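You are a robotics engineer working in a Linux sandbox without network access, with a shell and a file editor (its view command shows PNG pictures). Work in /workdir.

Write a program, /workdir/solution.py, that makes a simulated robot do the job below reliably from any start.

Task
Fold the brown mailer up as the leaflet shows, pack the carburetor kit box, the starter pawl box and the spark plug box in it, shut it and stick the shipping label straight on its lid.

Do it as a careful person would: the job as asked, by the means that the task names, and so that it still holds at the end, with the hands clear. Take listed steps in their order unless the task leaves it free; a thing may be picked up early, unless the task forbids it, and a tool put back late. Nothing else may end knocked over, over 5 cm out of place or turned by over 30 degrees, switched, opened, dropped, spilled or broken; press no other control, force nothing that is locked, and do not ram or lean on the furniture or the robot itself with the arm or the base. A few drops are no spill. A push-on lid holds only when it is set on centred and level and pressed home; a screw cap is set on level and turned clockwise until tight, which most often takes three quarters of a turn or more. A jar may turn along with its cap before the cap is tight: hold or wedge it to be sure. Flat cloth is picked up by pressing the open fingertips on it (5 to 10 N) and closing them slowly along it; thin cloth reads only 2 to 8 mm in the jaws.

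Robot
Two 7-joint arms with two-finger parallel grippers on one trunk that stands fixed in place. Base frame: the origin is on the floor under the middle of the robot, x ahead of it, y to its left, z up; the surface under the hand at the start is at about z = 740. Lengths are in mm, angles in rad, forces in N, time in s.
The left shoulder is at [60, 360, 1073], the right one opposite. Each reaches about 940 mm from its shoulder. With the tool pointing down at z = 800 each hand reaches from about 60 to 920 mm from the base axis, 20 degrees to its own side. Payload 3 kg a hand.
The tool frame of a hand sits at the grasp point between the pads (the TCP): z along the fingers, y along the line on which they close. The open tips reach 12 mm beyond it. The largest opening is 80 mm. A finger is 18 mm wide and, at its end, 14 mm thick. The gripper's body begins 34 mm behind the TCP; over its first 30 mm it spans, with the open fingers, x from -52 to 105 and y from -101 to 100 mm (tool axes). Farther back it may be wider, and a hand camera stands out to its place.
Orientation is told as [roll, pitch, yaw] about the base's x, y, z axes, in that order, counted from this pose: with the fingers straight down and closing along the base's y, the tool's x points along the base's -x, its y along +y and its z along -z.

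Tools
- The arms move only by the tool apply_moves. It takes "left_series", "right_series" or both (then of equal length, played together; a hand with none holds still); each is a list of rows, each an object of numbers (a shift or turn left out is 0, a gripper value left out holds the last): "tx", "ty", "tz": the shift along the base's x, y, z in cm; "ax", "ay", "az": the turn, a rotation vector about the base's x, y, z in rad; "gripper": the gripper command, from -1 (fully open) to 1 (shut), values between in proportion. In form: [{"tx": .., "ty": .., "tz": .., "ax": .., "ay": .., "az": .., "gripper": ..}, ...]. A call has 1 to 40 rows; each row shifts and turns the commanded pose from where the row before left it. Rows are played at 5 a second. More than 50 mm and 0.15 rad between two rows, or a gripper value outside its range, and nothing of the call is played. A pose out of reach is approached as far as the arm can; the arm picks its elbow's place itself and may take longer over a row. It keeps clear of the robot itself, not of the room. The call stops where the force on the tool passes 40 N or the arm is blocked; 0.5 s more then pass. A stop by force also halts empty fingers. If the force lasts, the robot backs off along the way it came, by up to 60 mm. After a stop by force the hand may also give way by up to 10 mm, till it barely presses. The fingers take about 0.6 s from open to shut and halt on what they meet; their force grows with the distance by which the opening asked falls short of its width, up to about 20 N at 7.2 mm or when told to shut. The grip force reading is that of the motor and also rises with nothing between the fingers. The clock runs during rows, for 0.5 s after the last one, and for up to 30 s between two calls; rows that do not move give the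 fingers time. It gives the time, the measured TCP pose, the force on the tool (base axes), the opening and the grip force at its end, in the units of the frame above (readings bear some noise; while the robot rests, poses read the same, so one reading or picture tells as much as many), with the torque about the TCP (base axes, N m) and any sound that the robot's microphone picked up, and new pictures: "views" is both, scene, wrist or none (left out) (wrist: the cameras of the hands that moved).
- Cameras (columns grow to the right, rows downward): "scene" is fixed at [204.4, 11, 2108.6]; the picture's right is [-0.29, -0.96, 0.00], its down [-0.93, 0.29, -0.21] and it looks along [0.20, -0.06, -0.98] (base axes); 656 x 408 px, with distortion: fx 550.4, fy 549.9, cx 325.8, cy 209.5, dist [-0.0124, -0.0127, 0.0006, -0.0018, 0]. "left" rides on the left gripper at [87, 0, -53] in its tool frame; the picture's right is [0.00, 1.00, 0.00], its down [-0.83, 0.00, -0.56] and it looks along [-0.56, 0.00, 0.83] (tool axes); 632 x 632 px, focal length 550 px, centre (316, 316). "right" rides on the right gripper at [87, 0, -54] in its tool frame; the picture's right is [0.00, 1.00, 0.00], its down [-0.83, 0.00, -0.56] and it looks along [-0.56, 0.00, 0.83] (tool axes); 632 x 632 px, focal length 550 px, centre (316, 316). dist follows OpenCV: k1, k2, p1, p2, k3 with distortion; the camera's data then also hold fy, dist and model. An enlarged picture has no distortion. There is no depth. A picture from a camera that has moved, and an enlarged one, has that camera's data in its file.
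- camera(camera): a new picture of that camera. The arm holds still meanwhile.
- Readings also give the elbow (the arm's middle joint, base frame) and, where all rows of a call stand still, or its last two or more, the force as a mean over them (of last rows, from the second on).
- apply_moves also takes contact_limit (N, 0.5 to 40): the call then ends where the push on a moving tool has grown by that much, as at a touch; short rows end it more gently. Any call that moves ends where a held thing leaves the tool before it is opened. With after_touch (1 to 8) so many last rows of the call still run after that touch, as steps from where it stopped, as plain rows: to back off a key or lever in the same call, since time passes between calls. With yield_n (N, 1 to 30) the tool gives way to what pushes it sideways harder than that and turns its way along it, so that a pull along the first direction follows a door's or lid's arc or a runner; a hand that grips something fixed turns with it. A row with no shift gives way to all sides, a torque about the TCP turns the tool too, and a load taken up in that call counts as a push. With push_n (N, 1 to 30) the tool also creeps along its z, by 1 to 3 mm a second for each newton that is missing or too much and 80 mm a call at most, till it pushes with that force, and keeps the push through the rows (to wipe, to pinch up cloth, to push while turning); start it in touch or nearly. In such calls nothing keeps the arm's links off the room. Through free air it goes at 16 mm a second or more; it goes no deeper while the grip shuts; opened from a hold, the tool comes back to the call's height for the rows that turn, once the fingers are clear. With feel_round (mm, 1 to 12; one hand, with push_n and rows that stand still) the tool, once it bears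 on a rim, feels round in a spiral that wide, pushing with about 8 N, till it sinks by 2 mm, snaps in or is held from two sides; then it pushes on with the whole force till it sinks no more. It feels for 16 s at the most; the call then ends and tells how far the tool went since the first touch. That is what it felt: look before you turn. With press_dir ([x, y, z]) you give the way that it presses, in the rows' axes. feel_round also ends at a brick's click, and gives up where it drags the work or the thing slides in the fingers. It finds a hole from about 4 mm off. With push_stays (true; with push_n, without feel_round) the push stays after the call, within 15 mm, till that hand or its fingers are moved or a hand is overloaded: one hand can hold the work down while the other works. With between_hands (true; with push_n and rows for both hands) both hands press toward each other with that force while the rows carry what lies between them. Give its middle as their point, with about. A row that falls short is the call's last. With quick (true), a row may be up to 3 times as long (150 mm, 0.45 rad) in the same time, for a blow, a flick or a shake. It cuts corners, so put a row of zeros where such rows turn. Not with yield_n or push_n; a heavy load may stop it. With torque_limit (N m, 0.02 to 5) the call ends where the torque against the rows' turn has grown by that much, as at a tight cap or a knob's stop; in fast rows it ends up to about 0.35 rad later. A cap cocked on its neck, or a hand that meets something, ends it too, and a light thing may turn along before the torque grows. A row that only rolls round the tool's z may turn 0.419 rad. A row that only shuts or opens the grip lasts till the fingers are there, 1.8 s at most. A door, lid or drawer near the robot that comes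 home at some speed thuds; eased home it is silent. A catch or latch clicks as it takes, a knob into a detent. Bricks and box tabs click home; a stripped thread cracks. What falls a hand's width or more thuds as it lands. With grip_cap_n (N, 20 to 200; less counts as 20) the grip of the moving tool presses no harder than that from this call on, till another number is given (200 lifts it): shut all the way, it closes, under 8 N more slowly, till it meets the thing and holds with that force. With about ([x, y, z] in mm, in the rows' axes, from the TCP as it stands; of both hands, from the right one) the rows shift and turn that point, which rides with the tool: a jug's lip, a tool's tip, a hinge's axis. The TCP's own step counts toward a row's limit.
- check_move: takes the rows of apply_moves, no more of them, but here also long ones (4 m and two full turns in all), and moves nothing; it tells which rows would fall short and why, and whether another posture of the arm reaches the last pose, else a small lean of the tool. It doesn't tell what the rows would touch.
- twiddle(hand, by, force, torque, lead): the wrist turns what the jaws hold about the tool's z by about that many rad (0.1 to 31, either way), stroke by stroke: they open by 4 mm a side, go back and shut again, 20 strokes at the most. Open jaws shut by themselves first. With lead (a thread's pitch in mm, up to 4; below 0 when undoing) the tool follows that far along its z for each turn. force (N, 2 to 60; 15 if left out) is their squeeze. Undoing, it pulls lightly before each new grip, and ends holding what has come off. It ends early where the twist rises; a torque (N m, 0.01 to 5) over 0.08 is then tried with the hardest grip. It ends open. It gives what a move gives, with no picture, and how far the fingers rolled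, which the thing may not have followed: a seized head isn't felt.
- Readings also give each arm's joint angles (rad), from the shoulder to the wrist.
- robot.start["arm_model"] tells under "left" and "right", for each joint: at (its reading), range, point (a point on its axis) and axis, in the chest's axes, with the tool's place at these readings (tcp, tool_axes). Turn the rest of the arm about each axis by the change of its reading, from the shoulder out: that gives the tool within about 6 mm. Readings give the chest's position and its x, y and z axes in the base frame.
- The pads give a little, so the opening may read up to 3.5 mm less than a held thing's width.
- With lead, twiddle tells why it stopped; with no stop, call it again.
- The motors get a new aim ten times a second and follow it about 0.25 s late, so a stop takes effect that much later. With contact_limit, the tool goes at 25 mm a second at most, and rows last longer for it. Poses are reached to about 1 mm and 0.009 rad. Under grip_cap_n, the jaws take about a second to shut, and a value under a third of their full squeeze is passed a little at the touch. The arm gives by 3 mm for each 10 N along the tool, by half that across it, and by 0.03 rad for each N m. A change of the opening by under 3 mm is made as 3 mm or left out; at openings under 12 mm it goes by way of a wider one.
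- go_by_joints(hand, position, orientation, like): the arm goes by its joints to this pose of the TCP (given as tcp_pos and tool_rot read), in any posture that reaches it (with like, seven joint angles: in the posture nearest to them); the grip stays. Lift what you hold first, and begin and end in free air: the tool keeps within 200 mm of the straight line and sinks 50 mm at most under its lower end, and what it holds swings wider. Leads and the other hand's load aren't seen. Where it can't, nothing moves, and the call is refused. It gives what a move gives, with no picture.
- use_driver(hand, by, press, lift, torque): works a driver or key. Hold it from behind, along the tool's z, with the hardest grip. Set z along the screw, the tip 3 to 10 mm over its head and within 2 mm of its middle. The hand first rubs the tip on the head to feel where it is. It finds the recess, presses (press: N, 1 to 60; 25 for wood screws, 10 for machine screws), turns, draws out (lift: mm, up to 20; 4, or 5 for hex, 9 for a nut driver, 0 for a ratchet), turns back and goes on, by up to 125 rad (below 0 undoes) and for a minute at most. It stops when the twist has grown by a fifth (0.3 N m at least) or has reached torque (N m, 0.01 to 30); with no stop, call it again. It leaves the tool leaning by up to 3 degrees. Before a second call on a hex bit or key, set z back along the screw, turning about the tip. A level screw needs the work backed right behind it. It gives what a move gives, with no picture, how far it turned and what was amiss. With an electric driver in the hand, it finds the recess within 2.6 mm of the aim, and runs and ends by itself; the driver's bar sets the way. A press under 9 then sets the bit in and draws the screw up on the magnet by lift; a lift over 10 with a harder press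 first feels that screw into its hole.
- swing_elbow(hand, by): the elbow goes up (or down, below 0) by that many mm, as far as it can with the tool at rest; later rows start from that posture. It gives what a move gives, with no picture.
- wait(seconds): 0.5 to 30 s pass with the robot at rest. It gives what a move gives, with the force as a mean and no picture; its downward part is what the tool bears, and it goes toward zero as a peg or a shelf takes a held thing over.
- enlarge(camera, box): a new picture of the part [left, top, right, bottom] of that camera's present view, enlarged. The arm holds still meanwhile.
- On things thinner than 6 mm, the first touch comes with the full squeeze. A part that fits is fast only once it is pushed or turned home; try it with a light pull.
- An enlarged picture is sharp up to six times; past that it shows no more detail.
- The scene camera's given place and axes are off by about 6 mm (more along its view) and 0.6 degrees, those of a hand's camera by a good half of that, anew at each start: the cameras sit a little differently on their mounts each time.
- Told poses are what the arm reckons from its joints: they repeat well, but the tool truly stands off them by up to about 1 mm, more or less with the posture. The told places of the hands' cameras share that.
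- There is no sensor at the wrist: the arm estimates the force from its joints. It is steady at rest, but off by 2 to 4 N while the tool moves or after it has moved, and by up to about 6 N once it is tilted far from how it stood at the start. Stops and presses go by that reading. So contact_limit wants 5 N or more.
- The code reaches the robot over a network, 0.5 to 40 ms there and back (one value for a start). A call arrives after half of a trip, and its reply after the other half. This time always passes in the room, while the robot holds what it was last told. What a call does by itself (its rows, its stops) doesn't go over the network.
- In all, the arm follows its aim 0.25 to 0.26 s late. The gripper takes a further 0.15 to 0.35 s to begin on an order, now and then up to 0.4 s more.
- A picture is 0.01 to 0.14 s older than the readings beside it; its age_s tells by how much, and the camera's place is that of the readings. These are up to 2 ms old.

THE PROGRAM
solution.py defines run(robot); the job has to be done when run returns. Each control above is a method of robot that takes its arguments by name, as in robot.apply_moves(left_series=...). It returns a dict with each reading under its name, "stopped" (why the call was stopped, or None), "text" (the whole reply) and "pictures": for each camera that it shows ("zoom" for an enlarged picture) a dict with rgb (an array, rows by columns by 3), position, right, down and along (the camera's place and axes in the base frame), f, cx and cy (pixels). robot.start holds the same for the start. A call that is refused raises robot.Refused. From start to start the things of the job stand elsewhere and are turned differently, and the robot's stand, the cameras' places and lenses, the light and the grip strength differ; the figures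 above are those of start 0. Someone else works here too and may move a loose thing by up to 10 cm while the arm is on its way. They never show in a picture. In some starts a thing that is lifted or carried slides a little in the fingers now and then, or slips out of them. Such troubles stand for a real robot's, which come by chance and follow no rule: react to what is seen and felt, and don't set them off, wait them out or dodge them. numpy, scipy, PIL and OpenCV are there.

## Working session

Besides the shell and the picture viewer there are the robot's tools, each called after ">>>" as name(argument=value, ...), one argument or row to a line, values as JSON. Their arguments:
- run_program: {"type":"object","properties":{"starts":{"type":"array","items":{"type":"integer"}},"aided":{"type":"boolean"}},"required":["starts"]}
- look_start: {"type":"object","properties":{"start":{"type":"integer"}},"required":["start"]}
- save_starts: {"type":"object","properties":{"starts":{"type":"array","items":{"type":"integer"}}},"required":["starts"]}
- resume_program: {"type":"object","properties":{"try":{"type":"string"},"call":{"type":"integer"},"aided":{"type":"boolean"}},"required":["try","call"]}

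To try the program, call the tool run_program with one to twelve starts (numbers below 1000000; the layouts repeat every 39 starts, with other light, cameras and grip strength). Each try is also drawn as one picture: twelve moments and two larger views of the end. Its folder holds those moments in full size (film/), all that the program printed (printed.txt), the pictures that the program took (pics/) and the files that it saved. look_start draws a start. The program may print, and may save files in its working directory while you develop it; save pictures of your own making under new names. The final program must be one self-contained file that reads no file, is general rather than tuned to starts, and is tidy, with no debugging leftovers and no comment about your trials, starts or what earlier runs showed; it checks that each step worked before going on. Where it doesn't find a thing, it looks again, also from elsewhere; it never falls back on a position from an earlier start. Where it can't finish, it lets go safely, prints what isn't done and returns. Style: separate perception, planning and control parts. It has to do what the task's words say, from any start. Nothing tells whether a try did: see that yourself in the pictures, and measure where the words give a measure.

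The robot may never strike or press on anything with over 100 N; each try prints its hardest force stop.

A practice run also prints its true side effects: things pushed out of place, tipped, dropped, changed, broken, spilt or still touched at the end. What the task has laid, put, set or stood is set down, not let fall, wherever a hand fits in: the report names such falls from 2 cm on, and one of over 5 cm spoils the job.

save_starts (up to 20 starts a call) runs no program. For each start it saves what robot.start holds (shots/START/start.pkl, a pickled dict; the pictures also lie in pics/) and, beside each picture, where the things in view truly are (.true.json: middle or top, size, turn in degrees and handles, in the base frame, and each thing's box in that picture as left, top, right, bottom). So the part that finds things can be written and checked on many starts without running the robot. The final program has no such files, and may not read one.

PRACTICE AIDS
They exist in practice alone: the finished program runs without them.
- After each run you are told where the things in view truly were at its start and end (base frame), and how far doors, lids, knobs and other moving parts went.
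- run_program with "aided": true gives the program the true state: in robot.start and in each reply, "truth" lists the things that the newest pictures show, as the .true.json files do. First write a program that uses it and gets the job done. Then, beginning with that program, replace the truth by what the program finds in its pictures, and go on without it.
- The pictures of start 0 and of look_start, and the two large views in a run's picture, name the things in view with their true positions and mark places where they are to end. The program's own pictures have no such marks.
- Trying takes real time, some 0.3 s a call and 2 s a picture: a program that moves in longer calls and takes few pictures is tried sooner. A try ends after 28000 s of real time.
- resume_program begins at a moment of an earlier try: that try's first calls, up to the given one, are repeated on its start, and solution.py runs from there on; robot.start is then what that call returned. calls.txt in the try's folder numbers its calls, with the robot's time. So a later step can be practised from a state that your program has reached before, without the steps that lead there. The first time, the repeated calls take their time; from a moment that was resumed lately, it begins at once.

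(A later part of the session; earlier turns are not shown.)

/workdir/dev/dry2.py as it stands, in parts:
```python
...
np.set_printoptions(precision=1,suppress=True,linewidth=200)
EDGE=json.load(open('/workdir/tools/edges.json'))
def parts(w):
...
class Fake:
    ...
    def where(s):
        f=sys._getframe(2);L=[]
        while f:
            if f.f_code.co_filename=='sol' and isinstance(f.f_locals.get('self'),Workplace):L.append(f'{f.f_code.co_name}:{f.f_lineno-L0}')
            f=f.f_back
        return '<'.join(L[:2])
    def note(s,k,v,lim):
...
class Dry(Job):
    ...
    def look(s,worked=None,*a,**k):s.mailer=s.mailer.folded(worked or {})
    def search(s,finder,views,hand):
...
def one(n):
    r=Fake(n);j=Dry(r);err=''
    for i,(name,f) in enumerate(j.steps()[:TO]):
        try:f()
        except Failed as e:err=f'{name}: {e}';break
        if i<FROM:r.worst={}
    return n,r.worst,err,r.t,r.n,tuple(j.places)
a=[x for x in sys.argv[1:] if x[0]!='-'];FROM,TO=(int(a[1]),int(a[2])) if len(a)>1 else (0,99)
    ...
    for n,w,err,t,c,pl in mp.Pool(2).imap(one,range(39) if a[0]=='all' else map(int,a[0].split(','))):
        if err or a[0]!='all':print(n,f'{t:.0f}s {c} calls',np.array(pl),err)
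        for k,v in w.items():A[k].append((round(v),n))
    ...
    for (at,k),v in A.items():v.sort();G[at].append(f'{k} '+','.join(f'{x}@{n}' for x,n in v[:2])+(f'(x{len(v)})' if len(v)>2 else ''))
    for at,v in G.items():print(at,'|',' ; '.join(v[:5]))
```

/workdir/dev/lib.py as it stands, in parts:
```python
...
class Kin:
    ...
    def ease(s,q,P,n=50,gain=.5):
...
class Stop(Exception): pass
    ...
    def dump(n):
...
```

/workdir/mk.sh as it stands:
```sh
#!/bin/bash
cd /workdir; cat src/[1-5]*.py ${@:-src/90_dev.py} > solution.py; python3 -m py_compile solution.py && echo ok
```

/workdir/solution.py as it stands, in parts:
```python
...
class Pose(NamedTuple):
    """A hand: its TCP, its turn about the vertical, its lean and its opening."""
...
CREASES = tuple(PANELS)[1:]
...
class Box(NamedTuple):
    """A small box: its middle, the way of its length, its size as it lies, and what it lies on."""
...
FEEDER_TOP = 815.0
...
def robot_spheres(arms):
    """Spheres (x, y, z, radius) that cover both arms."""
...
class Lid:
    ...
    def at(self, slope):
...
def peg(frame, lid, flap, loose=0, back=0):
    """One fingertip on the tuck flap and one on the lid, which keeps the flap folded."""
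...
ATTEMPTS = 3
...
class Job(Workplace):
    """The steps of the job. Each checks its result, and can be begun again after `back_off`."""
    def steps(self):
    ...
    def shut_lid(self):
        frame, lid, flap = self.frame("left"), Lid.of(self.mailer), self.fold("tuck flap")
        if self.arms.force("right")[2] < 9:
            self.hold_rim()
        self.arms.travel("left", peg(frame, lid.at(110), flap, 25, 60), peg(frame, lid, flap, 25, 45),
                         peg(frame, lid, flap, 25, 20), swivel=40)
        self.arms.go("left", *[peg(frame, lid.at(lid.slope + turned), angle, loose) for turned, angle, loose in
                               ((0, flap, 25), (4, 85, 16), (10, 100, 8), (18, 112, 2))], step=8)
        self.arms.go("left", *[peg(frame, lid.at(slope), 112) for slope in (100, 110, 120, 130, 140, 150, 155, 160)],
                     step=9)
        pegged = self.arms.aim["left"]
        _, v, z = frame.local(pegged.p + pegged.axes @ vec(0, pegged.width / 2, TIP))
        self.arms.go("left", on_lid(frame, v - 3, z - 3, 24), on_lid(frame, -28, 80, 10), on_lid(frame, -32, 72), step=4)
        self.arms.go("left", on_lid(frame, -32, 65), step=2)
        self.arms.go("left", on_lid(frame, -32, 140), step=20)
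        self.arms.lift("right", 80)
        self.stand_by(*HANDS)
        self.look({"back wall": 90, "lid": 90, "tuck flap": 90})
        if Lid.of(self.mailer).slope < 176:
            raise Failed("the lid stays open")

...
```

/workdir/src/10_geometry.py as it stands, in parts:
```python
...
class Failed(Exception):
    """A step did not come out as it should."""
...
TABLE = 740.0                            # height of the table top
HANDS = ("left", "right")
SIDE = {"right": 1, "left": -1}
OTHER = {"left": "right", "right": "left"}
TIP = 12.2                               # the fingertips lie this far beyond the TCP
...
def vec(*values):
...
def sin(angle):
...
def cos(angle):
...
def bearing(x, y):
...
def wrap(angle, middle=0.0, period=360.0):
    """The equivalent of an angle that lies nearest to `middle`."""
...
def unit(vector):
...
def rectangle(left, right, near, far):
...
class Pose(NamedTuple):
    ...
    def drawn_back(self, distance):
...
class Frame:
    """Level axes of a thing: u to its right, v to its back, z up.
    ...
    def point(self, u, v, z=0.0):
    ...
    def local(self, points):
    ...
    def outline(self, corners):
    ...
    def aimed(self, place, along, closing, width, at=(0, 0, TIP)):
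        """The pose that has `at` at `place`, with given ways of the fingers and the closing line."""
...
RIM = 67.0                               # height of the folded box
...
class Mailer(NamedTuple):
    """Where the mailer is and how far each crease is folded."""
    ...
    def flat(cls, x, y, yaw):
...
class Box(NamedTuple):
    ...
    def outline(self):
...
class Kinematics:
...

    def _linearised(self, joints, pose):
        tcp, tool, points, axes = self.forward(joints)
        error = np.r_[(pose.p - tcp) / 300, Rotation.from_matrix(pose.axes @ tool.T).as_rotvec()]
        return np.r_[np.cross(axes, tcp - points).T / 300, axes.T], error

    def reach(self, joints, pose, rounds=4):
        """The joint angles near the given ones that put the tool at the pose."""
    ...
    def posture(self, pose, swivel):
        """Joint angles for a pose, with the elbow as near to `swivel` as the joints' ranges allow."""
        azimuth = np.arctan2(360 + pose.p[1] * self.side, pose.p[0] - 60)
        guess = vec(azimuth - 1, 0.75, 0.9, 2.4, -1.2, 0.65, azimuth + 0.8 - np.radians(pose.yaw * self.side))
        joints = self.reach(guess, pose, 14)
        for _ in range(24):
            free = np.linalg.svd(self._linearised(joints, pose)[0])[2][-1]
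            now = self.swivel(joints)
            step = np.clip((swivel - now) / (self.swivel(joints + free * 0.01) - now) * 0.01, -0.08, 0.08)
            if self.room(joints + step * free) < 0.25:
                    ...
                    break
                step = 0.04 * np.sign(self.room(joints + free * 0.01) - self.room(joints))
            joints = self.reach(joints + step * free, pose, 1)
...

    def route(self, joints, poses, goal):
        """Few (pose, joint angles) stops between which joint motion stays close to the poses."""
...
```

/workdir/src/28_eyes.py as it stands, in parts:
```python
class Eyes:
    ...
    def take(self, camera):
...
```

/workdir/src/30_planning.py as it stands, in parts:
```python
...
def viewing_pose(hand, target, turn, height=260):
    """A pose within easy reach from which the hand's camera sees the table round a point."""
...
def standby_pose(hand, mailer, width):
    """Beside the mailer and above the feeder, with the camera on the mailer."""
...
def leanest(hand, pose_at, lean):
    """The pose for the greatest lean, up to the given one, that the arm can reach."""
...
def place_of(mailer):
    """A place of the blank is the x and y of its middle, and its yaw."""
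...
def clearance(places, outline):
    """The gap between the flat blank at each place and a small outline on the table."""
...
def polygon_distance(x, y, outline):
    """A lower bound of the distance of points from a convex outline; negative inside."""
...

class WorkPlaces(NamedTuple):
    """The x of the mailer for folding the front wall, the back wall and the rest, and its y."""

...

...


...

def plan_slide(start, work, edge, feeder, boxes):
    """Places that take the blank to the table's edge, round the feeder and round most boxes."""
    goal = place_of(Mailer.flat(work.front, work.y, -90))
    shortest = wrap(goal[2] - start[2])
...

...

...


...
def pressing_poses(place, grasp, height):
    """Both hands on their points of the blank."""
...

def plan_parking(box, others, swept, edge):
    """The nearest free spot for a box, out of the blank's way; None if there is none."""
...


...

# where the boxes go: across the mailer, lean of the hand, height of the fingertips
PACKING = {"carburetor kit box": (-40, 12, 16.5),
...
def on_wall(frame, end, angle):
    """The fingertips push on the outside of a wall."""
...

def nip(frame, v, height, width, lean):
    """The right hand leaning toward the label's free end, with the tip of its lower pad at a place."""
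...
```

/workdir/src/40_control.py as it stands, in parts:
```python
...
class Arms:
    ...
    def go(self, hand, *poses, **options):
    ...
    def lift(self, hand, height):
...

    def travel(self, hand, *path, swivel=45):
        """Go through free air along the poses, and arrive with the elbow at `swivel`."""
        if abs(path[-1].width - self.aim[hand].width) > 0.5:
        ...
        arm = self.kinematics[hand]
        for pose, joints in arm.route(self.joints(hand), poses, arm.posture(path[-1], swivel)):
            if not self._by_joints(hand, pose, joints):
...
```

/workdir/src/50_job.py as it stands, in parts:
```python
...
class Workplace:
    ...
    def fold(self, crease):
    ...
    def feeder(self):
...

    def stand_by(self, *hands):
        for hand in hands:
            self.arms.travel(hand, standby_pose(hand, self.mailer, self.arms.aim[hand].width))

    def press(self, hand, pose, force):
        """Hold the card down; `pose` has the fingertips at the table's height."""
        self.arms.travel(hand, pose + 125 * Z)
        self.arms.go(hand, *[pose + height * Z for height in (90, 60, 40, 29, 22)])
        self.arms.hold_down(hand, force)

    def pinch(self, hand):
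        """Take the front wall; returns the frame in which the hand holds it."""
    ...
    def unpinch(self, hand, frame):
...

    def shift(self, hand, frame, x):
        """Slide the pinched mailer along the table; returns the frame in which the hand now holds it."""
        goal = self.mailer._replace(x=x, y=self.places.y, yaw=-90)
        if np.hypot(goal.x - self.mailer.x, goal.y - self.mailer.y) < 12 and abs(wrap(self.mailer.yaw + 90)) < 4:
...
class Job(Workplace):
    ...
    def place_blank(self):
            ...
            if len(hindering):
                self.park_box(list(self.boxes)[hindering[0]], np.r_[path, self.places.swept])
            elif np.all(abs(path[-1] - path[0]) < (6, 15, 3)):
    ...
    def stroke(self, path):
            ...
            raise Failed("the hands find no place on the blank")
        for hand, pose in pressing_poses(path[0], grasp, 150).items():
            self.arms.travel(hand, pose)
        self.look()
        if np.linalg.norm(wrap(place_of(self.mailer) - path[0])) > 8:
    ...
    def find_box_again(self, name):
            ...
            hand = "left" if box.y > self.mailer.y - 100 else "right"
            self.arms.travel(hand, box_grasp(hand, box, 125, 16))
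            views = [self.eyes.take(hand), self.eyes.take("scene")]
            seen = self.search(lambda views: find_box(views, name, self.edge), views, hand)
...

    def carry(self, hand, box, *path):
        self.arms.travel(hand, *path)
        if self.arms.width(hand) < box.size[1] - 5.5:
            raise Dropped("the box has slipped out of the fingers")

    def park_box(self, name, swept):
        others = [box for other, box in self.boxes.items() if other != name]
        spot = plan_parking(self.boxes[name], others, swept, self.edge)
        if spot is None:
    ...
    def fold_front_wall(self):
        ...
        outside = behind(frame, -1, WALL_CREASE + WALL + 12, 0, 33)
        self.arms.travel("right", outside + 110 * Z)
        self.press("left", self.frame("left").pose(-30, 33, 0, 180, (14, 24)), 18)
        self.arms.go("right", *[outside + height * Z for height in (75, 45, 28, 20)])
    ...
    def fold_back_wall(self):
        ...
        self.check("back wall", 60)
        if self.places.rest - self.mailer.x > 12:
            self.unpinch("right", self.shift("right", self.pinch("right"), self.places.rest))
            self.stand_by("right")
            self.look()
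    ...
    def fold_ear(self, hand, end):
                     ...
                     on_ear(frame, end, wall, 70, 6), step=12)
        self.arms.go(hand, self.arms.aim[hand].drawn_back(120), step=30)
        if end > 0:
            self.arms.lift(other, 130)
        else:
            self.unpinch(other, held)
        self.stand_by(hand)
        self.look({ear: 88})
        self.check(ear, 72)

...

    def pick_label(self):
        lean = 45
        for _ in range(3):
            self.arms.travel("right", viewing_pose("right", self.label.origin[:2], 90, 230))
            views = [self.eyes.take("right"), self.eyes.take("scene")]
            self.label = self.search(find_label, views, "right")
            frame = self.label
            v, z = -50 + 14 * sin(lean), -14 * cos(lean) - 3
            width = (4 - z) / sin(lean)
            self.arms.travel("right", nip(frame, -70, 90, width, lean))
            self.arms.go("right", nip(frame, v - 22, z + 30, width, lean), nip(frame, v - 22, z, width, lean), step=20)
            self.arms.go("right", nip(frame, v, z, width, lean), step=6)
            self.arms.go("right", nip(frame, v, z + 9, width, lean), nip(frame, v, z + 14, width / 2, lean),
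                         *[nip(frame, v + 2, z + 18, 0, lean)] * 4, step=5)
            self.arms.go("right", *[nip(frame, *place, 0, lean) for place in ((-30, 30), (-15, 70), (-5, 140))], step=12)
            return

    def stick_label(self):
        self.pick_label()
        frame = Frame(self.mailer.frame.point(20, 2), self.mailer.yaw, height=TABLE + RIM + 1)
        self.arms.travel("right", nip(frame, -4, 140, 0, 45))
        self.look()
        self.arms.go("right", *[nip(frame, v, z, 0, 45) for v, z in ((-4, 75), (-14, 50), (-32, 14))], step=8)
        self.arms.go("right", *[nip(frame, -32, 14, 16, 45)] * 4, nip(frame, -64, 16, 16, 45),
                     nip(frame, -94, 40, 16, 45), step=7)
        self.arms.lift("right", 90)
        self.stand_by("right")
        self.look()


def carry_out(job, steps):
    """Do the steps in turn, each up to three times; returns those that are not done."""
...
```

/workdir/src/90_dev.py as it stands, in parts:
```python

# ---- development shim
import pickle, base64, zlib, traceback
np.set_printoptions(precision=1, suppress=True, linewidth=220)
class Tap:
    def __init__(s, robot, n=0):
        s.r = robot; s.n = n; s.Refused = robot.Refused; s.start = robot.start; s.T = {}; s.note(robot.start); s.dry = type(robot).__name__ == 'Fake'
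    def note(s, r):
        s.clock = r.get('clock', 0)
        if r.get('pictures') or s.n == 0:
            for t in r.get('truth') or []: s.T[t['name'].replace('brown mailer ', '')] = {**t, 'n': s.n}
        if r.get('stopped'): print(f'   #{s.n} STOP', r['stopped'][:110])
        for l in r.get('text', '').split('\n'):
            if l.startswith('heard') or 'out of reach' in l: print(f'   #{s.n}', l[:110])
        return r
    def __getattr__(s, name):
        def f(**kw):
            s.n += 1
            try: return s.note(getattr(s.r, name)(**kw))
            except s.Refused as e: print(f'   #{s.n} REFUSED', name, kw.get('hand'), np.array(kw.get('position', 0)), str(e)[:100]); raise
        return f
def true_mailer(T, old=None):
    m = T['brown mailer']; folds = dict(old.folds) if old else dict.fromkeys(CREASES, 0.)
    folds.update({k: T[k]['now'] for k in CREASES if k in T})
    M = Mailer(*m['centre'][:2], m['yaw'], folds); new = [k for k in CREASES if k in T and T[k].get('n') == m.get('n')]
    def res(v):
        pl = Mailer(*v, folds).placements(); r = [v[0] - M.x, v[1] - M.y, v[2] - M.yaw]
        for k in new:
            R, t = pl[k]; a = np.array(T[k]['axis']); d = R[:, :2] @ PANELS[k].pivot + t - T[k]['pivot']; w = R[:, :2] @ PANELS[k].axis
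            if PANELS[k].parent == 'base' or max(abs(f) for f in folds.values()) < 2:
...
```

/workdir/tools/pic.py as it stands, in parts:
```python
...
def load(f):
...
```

```bash
cd /workdir; cat > tools/ed.py <<'E'
import glob
def sub(a,b,f=None):
    fs=[g for g in ([f] if f else sorted(glob.glob('/workdir/src/*.py'))) if a in open(g).read()]
    assert len(fs)==1 and open(fs[0]).read().count(a)==1,(a[:70],fs)
    s=open(fs[0]).read();open(fs[0],'w').write(s.replace(a,b))
def between(a,z,b):
    """replace from a up to (not including) z"""
    fs=[g for g in sorted(glob.glob('/workdir/src/*.py')) if a in open(g).read()];assert len(fs)==1,(a,fs)
    s=open(fs[0]).read();assert s.count(a)==1,a;i=s.index(a);j=s.index(z,i+1) if z else len(s);open(fs[0],'w').write(s[:i]+b+s[j:])
E
cat > /tmp/e.py <<'E'
import sys;sys.path.insert(0,'/workdir/tools')
from ed import *
between('class WorkPlaces(','def plan_slide(','''def outline_gap(one, other):
    """A lower bound of the gap between two convex outlines; negative where they overlap."""
    def rim(outline):
        return np.linspace(outline, np.roll(outline, -1, 0), 8, endpoint=False).reshape(-1, 2).T

    return min(polygon_distance(*rim(one), other).min(), polygon_distance(*rim(other), one).min())


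class WorkPlaces(NamedTuple):
    """The mailer's x and y for the front wall, for the back wall, for the sides, and from the packing on."""

    front: tuple
    back: tuple
    sides: tuple
    packing: tuple

    @property
    def swept(self):
        stops = [place_of(Mailer.flat(*place, -90)) for place in self[:3]]
        return np.r_[np.linspace(*stops[:2], 3), np.linspace(*stops[1:], 6)]

    def gap(self, box):
        """How far a box is from where the mailer will go, and from the room that the left hand needs."""
        room = (Frame(self.back, -90).outline(rectangle(-225, 0, 255, 305)),
                Frame(self.packing, -90).outline(rectangle(-215, 215, -110, 260)))
        return min(clearance(self.swept, box.outline).min(), *(outline_gap(box.outline, area) for area in room))


def plan_work_places(edge, feeder, present_y):
    """The front wall has to overhang the table, and the right hand needs room beside the feeder."""
    back = np.clip(430, edge + 70, edge + 100)
    least_y = max(np.clip(present_y, -50, 0), np.interp(back, (430, 520), (-50, 60)))
    options = []
    for y, farther, aside in itertools.product(np.arange(least_y, least_y + 240, 20), range(0, 161, 20), (0, 30, 60)):
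        x = back + farther
        cramped = 360 - np.hypot(x - 145, 234 - abs(y + aside))
        places = WorkPlaces((edge + 100, y), (back, y), (x, y + aside),
                            (min(x, max(edge + 75, 440)), np.clip(-40, y + aside - 110, y + aside)))
        options.append((y + aside + farther / 3 + 10 * max(cramped, 0) + 10 * max(x - 520, 0), places))
    for _, places in sorted(options):
        room = [Frame(places.sides, -90).outline(area)
                for area in (rectangle(0, 326, -110, 150), rectangle(0, 405, -22, 22))]
        if min(clearance(places.swept, feeder).min(), *(outline_gap(area, feeder) for area in room)) > 14:
            return places
    raise Failed("there is no room to work beside the label feeder")


def boxes_in_the_way(paths, work, boxes):
    """For each box and each path, whether it would be run into, there or later on."""
    return np.array([(clearance(paths, box.outline).min(-1) < 14) | (work.gap(box) < 22) for box in boxes])


''')
sub('Mailer.flat(work.front, work.y, -90)','Mailer.flat(*work.front, -90)')
between('def plan_parking(','# where the boxes go','''def plan_parking(box, others, path, work, edge):
    """The nearest free spot for a box, out of the way; None if there is none."""
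    spots = [box._replace(x=x, y=y) for x in np.arange(edge + 70, min(edge + 390, 790), 20)
             for y in np.arange(160, 561, 20) if np.hypot(x - 60, y - 360) > 380]
    for spot in sorted(spots, key=lambda spot: np.hypot(spot.x - box.x, spot.y - box.y)):
        if (all(outline_gap(spot.outline, other.outline) > 40 for other in others)
                and min(clearance(path, spot.outline).min(), work.gap(spot)) > 38):
            return spot
    return None


def box_grasp(hand, box, above, opening):
    """The fingers round the top of a box, `above` higher and `opening` wider than it."""
    shoulder = vec(60, -360 * SIDE[hand], box.floor)
    facing = bearing(box.x - shoulder[0], box.y - shoulder[1]) + 15 * SIDE[hand]
    frame = Frame((box.x, box.y), wrap(box.yaw, facing, 180) - 90, height=box.floor)
    inward = unit(frame.local(shoulder)[:2])
    height, width = box.size[2] - 10, box.size[1] + opening
    return leanest(hand, lambda upright: frame.pose(0, 0, height, 0, inward * (20 - upright), width), 20) + above * Z


def round_the_lid(hand, mailer, start, end):
    """The way from one pose to another that keeps to the side of the open mailer."""
    beside = -SIDE[hand] * max(265 - SIDE[hand] * mailer.y, *(-SIDE[hand] * pose.p[1] for pose in (start, end)))
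    if max(start.p[0], end.p[0]) < mailer.x + 30:
        return [end]
    return [pose._replace(p=vec(max(pose.p[0], 440), beside, pose.p[2])) for pose in (start, end)] + [end]


''')
between('def nip(',None,'''class Nip(NamedTuple):
    """How the right hand holds the label: its lean toward the free end, and its skew in the pads' plane."""

    lean: float
    skew: float

    def pose(self, frame, v, height, width=0):
        """The pose with the tip of the lower pad at a place in the label's frame."""
        up = vec(0, -sin(self.lean), cos(self.lean))
        return frame.aimed((0, v, height), -cos(self.skew) * up - sin(self.skew) * X, (0, -up[2], up[1]),
                           width, (0, width / 2, TIP))


def plan_nip(arm, label):
    """The way of holding the label that keeps the arm's joints well within their ranges."""
    def merit(nip):
        joints = arm.posture(nip.pose(label, -40, -13), 45)
        raised = nip.pose(label, -20, 120)
        return (min(arm.ease(joints, nip.pose(label, -40, -13)), arm.ease(arm.reach(joints, raised), raised), 0.22)
                - abs(nip.lean - 45) / 200 - abs(nip.skew) / 250)

    return max((Nip(lean, skew) for lean in (45, 38) for skew in (0, -20, 20)), key=merit)
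''')
sub('''        for _ in range(24):
            free''','''        for _ in range(40):
            free''')
sub('''                step = 0.04 * np.sign(self.room(joints + free * 0.01) - self.room(joints))''','''                step = np.sign(self.room(joints + free * 0.01) - self.room(joints)) * (
                    0.08 if self.room(joints) < 0.15 else 0.03)''')
sub('''    def _linearised(''','''    def ease(self, joints, pose):
        """The room of these joint angles, less what they miss the pose by."""
        return (min(self.room(joints), 1.5 * (self.high[3] - joints[3]))
                - 20 * np.linalg.norm(self._linearised(joints, pose)[1]))

    def _linearised(''')
sub('''    def travel(self, hand, *path, swivel=45):
        """Go through free air along the poses, and arrive with the elbow at `swivel`."""''','''    def travel(self, hand, *path, swivel=45, ready_for=None):
        """Go through free air along the poses, into a posture that suits the last one or `ready_for`."""''')
sub('''        for pose, joints in arm.route(self.joints(hand), poses, arm.posture(path[-1], swivel)):''','''        goal = arm.reach(arm.posture(ready_for or path[-1], swivel), path[-1])
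        for pose, joints in arm.route(self.joints(hand), poses, goal):''')
sub('''    def shift(self, hand, frame, x):''','''    def shift(self, hand, frame, place):''')
sub('''goal = self.mailer._replace(x=x, y=self.places.y, yaw=-90)''','''goal = Mailer(*place, -90, self.mailer.folds)''')
sub('''self.park_box(list(self.boxes)[hindering[0]], np.r_[path, self.places.swept])''','''self.park_box(list(self.boxes)[hindering[0]], path)''')
sub('''def park_box(self, name, swept):''','''def park_box(self, name, path):''')
sub('''others, swept, self.edge)''','''others, path, self.places, self.edge)''')
sub('''        for hand, pose in pressing_poses(path[0], grasp, 150).items():
            self.arms.travel(hand, pose)
''','''        hovering = pressing_poses(path[0], grasp, 150)
        for hand in sorted(HANDS, key=lambda hand: -np.linalg.norm(hovering[hand].p - self.arms.aim[OTHER[hand]].p)):
            self.arms.travel(hand, hovering[hand])
''')
sub('''        self.arms.travel("right", outside + 110 * Z)
''','''        self.stand_by("left")
        self.arms.travel("right", outside + 110 * Z, ready_for=on_wall(frame, -1, 70))
''')
sub('''        if self.places.rest - self.mailer.x > 12:
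            self.unpinch("right", self.shift("right", self.pinch("right"), self.places.rest))
''','''        if np.linalg.norm(vec(*self.places.sides) - self.mailer[:2]) > 12:
            self.unpinch("right", self.shift("right", self.pinch("right"), self.places.sides))
''')
sub('''        else:
            self.unpinch(other, held)
        self.stand_by(*HANDS)
''','''        else:
            self.arms.go(hand, frame.pose(170, -10, 150, width=30))
            self.stand_by(hand)
            self.unpinch(other, self.shift(other, held, self.places.packing))
        self.stand_by(*HANDS)
''')
sub('''    def stand_by(self, *hands):
        for hand in hands:
            self.arms.travel(hand, standby_pose(hand, self.mailer, self.arms.aim[hand].width))
''','''    def stand_by(self, *hands):
        for hand in hands:
            pose = standby_pose(hand, self.mailer, self.arms.aim[hand].width)
            if np.linalg.norm(pose.p - self.arms.aim[hand].p) > 15:
                self.arms.travel(hand, pose)

    def go_round(self, hand, pose):
        """Travel to a pose, round the lid if that stands up."""
        path = round_the_lid(hand, self.mailer, self.arms.aim[hand], pose)
        self.arms.travel(hand, *path if self.fold("back wall") > 20 else [pose])
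''')
sub('''            self.arms.travel(hand, box_grasp(hand, box, 125, 16))
''','''            if np.linalg.norm(self.arms.aim[hand].p[:2] - box[:2]) > 110:
                self.go_round(hand, box_grasp(hand, box, 125, 16))
            else:
                self.arms.travel(hand, box_grasp(hand, box, 125, 16))
''')
sub('''    def carry(self, hand, box, *path):
        self.arms.travel(hand, *path)
''','''    def carry(self, hand, box, pose):
        self.go_round(hand, pose)
''')
sub('''        self.arms.go(hand, self.arms.aim[hand].drawn_back(120), step=30)
        if end > 0:''','''        self.arms.go(hand, self.arms.aim[hand].drawn_back(65), step=25)
        self.stand_by(hand)
        if end > 0:''')
sub('''            self.unpinch(other, held)
        self.stand_by(hand)
        self.look({ear: 88})''','''            self.unpinch(other, held)
        self.look({ear: 88})''')
between('    def pick_label(self):','def carry_out(','''    def pick_label(self):
        """Take the label by the end that overhangs the feeder; returns how it is held."""
        self.arms.travel("right", viewing_pose("right", self.label.origin[:2], 90, 230))
        frame = self.label = self.search(find_label, [self.eyes.take("right"), self.eyes.take("scene")], "right")
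        nip = plan_nip(self.arms.kinematics["right"], frame)
        v, z = -50 + 14 * sin(nip.lean), -14 * cos(nip.lean) - 3
        width = (4 - z) / sin(nip.lean)
        self.arms.travel("right", nip.pose(frame, -45, 110, width), ready_for=nip.pose(frame, -40, -13))
        self.arms.go("right", nip.pose(frame, v - 22, z + 30, width), nip.pose(frame, v - 22, z, width), step=20)
        self.arms.go("right", nip.pose(frame, v, z, width), step=6)
        self.arms.go("right", nip.pose(frame, v, z + 9, width), nip.pose(frame, v, z + 14, width / 2),
                     *[nip.pose(frame, v + 2, z + 18)] * 4, step=5)
        self.arms.go("right", *[nip.pose(frame, *place) for place in ((-30, 30), (-15, 70), (-5, 130))], step=12)
        return nip

    def stick_label(self):
        nip = self.pick_label()
        frame = Frame(self.mailer.frame.point(20, 2), self.mailer.yaw, height=TABLE + RIM + 1)
        self.arms.travel("right", nip.pose(frame, -4, 140), ready_for=nip.pose(frame, -32, 14))
        self.look()
        self.arms.go("right", *[nip.pose(frame, *place) for place in ((-4, 75), (-14, 50), (-32, 14))], step=8)
        self.arms.go("right", *[nip.pose(frame, -32, 14, 16)] * 4, nip.pose(frame, -64, 16, 16),
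                     nip.pose(frame, -94, 40, 16), step=7)
        self.arms.lift("right", 90)
        self.stand_by("right")
        self.look()


''')
E
python3 /tmp/e.py; ./mk.sh; sed -i "s/return '<'.join(L\[:2\])/return f'{s.step}.'+'<'.join(L[:2])/; s/        try:f()/        r.step=i\n        try:f()/; s/s.t,r.n,tuple(j.places)/XX/; s/r.t,r.n,tuple(j.places)/r.t,r.n,tuple(j.places or ())/; s/np.array(pl),err/np.array(pl).ravel(),err/; s/for at,v in G.items()/for at,v in sorted(G.items(),key=lambda a:int(a[0].split('.')[0]))/" dev/dry2.py; export OMP_NUM_THREADS=1; time python3 dev/dry2.py all 1 99 | cut -c1-260
```

```text
ok
1.pick_box:209<park_box:231 | l j7 8@11 ; l j4 4@28,8@31
1.pick_box:210<park_box:231 | l j7 3@11,7@19(x4)
1.go_round:66<find_box_again:194T | l j4 3@28,7@31
1.pick_box:213<park_box:231 | l j4 2@28,6@31
1.go_round:66<carry:220T | l j4 8@28
3.press:71<raise_lid:283 | r j7 2@28,6@14(x3)
3.raise_lid:284 | l hand/arm 19@28,23@14(x3)
3.raise_lid:286 | l hand/arm 18@28,21@14(x3)
3.unpinch:85<raise_lid:282 | r j4 9@28
4.fold_back_wall:296 | l blk/hand 9@0,9@1(x39)
9.raise_side:341<roll_side:365 | l f+/box 8@24,9@9(x3)
9.raise_side:344<roll_side:365 | l f+/box 9@24
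11.pick_box:209<pack:239 | l j7 10@16
11.pick_box:210<pack:239 | l j7 4@16
12.go_round:66<find_box_again:194T | l body/leaflet -14@23,-4@25
12.pick_box:209<pack:239 | l body/leaflet -20@23,-17@25 ; l j7 9@31
12.pick_box:210<pack:239 | l body/leaflet -20@25,-15@23(x3) ; l j7 4@31
12.pick_box:213<pack:239 | l body/leaflet -20@23,-17@25
12.go_round:66<carry:220T | l body/leaflet -8@23,3@25
13.pick_box:210<pack:239 | l j7 6@19
16.fold_flap:444 | l j2neg -9@20,-1@0(x3)
16.fold_flap:438 | l j6 0@20 ; l reach -128@20
16.fold_flap:441 | l reach -93@20 ; l j6 0@20
17.shut_lid:452T | l j2neg -17@20,-7@0(x8) ; l f+/tuck flap 8@3,8@4(x13) ; l reach -63@35,-34@34(x11) ; l j4 8@13,8@34 ; l f-/tuck flap 6@35,7@34(x3)
17.stand_by:61<shut_lid:464T | l body/left lid wing 6@10,7@27(x26) ; l reach -913@8 ; l j2 0@8 ; l j4 0@8 ; arms -93@8
17.shut_lid:454 | l reach -221@8,-44@35(x4) ; l j4 0@8 ; arms -83@8 ; r hand/arm -64@8
17.shut_lid:456 | l reach -913@8 ; arms -64@8 ; l j2 0@8 ; r hand/arm -53@8 ; l j1 0@8
17.shut_lid:460 | l reach -916@8 ; l j1 0@8
17.shut_lid:461 | l reach -909@8 ; l j1 0@8
17.shut_lid:462 | l reach -905@8 ; l j1 0@8
18.stick_label:489T | r j4 0@21 ; r reach -447@21 ; r j1 0@21 ; r j2neg -20@21 ; r j3 0@21
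18.pick_label:479<stick_label:487 | r j6 5@34
18.pick_label:480<stick_label:487 | r j6 8@34
real	3m3.193s
user	5m55.239s
sys	0m3.173s
```

```bash
cd /workdir; python3 - <<'E'
s=open('src/90_dev.py').read()
tm=s[s.index('def true_mailer'):]
open('src/90_dev.py','w').write('''

# ---- development shim
import pickle, base64, zlib, traceback, sys, time
np.set_printoptions(precision=1, suppress=True, linewidth=220)
def short(n): return n.replace('left ','L').replace('right ','R').replace(' wall','').replace('wall ','').replace('front ear','fe').replace('back ear','be').replace('lid wing','wg').replace(' flap','')
class Tap:
    def __init__(s, robot, n=0, T=None):
        s.r = robot; s.n = n; s.Refused = robot.Refused; s.start = dict(robot.start); s.T = T or {}; s.trace = []; s.log = open('log.txt', 'w'); s.note('start', robot.start)
    def say(s, *a): print(f'#{s.n} {s.clock:.0f}s', *a, file=s.log, flush=True)
    def note(s, name, r, kw={}):
        s.clock = r.get('clock', 0); f = sys._getframe(2); L = []
        while f:
            if isinstance(f.f_locals.get('self'), Workplace): L.append(f'{f.f_code.co_name}:{f.f_lineno}')
            f = f.f_back
        now = {t['name'].replace('brown mailer ', ''): {**t, 'n': s.n} for t in r.get('truth') or []}; s.T.update(now)
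        notes = [l[:120] for l in r.get('text', '').split('\\n') if l.startswith('heard') or 'out of reach' in l] + ([f"STOP {r['stopped'][:150]}"] if r.get('stopped') else [])
        s.trace.append(dict(n=s.n, call=name, at=L, truth=now, notes=notes, hands=[h for h in HANDS if h + '_series' in kw or kw.get('hand') == h], **{k: v for k, v in r.items() if k.startswith(('left', 'right', 'clock'))}))
        if notes: s.say(L[:1], *notes)
        return r
    def __getattr__(s, name):
        def f(**kw):
            s.n += 1
            try: return s.note(name, getattr(s.r, name)(**kw), kw)
            except s.Refused as e: s.say('REFUSED', name, kw.get('hand'), np.array(kw.get('position', 0)), str(e)[:160]); raise
        return f
'''+tm+'''
def describe(m): return f'{m.x:.1f} {m.y:.1f} {m.yaw:.1f} ' + ' '.join(f'{short(k)}={v:.0f}' for k, v in m.folds.items() if abs(v) > 1.5)
class DevEyes(Eyes):
    def _view(s, camera, picture):
        v = super()._view(camera, picture)
        v.raw = (camera, {**picture, 'rgb': cv2.imencode('.jpg', picture['rgb'][..., ::-1], [1, 97, cv2.IMWRITE_JPEG_SAMPLING_FACTOR, cv2.IMWRITE_JPEG_SAMPLING_FACTOR_444])[1]}, v.mount, robot_spheres(s.arms))
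        s.shots.append((s.arms.robot.n, v.raw)); return v
real_track = track_mailer
def run(robot):
    global track_mailer
    state = min(STATES, key=lambda st: abs(st['clock'] - robot.start['clock']) + np.linalg.norm(vec(*st['tcp']) - robot.start['left_tcp_pos']) + np.linalg.norm(vec(*st['tcp2']) - robot.start['right_tcp_pos'])) if robot.start['clock'] > 1 else None
    tap = Tap(robot, *((state['n'], state['T']) if state else ()))
    if state: tap.start.update(state['start'])
    job = Job(tap); job.eyes = eyes = DevEyes(job.arms); eyes.shots = []; looks = []; states = []
    if state:
        job.mailer = Mailer(*state['mailer']); job.edge = state['edge']; job.label = Frame(*state['label'], height=FEEDER_TOP); job.places = state['places'] and WorkPlaces(*state['places'])
        job.boxes = {k: Box(*b) for k, b in state['boxes'].items()}; job.packed = {k: Box(*b) for k, b in state['packed'].items()}; eyes.errors, eyes.tones = state['errors'], state['tones']
        job.arms.aim = {h: Pose(*p) for h, p in state['aim'].items()}; eyes.take('scene')
    def track(views, expected, worked, *more):
        T = {k: t for k, t in tap.T.items() if t['n'] >= tap.n - len(views) + 1}
        true = true_mailer({'brown mailer': tap.T['brown mailer'], **T}, expected) if T else None
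        seen = None if TRUTH == 2 else real_track(views, expected, worked, *more)
        looks.append(dict(n=tap.n, step=step, views=[v.raw for v in views], expected=tuple(expected), worked=worked, true=true and tuple(true), listed=list(T), errors=dict(eyes.errors), tones=dict(eyes.tones)))
        tap.say('true' if true else 'seen', describe(true or seen) if true or seen else None, *(['| miss', vec(*seen[:3]) - true[:3], {short(k): round(seen.folds[k] - true.folds[k]) for k in CREASES if k in T and abs(seen.folds[k] - true.folds[k]) > 3}] if seen and true else ['| LOST'] if TRUTH < 2 and not seen else []))
        return true if TRUTH and true else seen
    track_mailer = track
    def wrapped(i, name, f):
        def g():
            nonlocal step
            step = i; tap.say(f'--- {i} {name}'); m = job
            if i: states.append(dict(step=i, n=tap.n, clock=tap.clock, tcp=m.arms.readings['left_tcp_pos'], tcp2=m.arms.readings['right_tcp_pos'], T=dict(tap.T), start={k: tap.start[k] for k in ('arm_model', 'chest position')}, mailer=tuple(m.mailer), edge=m.edge, label=(m.label.origin, m.label.yaw), places=m.places and tuple(m.places), boxes={k: tuple(b) for k, b in m.boxes.items()}, packed={k: tuple(b) for k, b in m.packed.items()}, errors=eyes.errors, tones=eyes.tones, aim={h: tuple(p) for h, p in m.arms.aim.items()}))
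            try: f()
            except Failed as e: tap.say('FAILED', e); raise
        return g
    step = 0; steps = [(n, wrapped(i, n, f)) for i, (n, f) in enumerate(job.steps())][state['step'] if state else 0:UNTIL]
    try: print('undone', [n for n, _ in carry_out(job, steps)][:1], f'{tap.clock:.0f}s')
    except Exception: print(traceback.format_exc()[-600:])
    pickle.dump(dict(trace=tap.trace, looks=looks, shots=eyes.shots, errors=eyes.errors, tones=eyes.tones, edge=job.edge), open('dump.pkl', 'wb')); pickle.dump(states, open('states.pkl', 'wb'))
''')
E
cat > mk.sh <<'E'
#!/bin/bash
# mk.sh "TRUTH=2;UNTIL=99;ATTEMPTS=1" [run:step ...]   |   mk.sh final
cd /workdir
if [ "$1" = final ]; then cat src/[1-5]*.py > solution.py; else
cat src/[1-5]*.py src/90_dev.py > solution.py; echo "TRUTH=1;UNTIL=99;$1" >> solution.py; shift
python3 - "$@" >> solution.py <<'P'
import sys,pickle,zlib,base64,glob
S=[]
for a in sys.argv[1:]:
    r,i,*k=a.split(':');st=[s for s in pickle.load(open(f'runs/{r}/states.pkl','rb')) if s['step']==int(i)][int(k[0]) if k else 0];S.append(st);print(r,'call',st['n'],st['clock'],file=sys.stderr)
print(f"STATES=pickle.loads(zlib.decompress(base64.b64decode({base64.b64encode(zlib.compress(pickle.dumps(S)))!r})))")
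P
fi
python3 -m py_compile solution.py && echo ok
E
cat > /tmp/e.py <<'E'
import sys;sys.path.insert(0,'/workdir/tools')
from ed import *
sub('''self.arms.travel("left", peg(frame, lid.at(110), flap, 25, 60), peg(frame, lid, flap, 25, 45),
                         peg(frame, lid, flap, 25, 20), swivel=40)''','''self.arms.travel("left", peg(frame, lid.at(80), flap, 25, 60), peg(frame, lid, flap, 25, 45),
                         peg(frame, lid, flap, 25, 20), swivel=40)''')
E
./mk.sh "TRUTH=2;ATTEMPTS=1"; export OMP_NUM_THREADS=1; python3 dev/dry2.py 24,2,7,13,14,19,27,30 16 99 | cut -c1-260
```

```text
ok
24 642s 336 calls [439.5  51.  430.   51.  490.  111.  440.    1. ] 
2 615s 316 calls [397.5 -13.  397.5 -13.  437.5 -13.  437.5 -40. ] 
7 645s 339 calls [503.   22.6 473.   22.6 473.   52.6 473.  -40. ] 
13 595s 301 calls [511.5  32.9 481.5  32.9 481.5  32.9 481.5 -40. ] 
14 650s 337 calls [357.  30. 357.  30. 477.  60. 440. -40.] 
19 642s 328 calls [483.   0. 453.   0. 453.   0. 453. -40.] 
27 591s 298 calls [400.5   0.  400.5   0.  400.5   0.  400.5 -40. ] 
30 627s 322 calls [403.5   0.  403.5   0.  443.5  30.  440.  -40. ] 
16.fold_flap:444 | l j2neg 0@27
17.shut_lid:452T | l j2neg -4@27,-2@24 ; l f+/tuck flap 8@7,8@13 ; l reach -21@13,-5@7 ; l j4 8@13 ; l f-/tuck flap 9@13
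17.stand_by:61<shut_lid:464T | l body/left lid wing 7@27,8@24(x6)
17.shut_lid:454 | l reach -7@13
```

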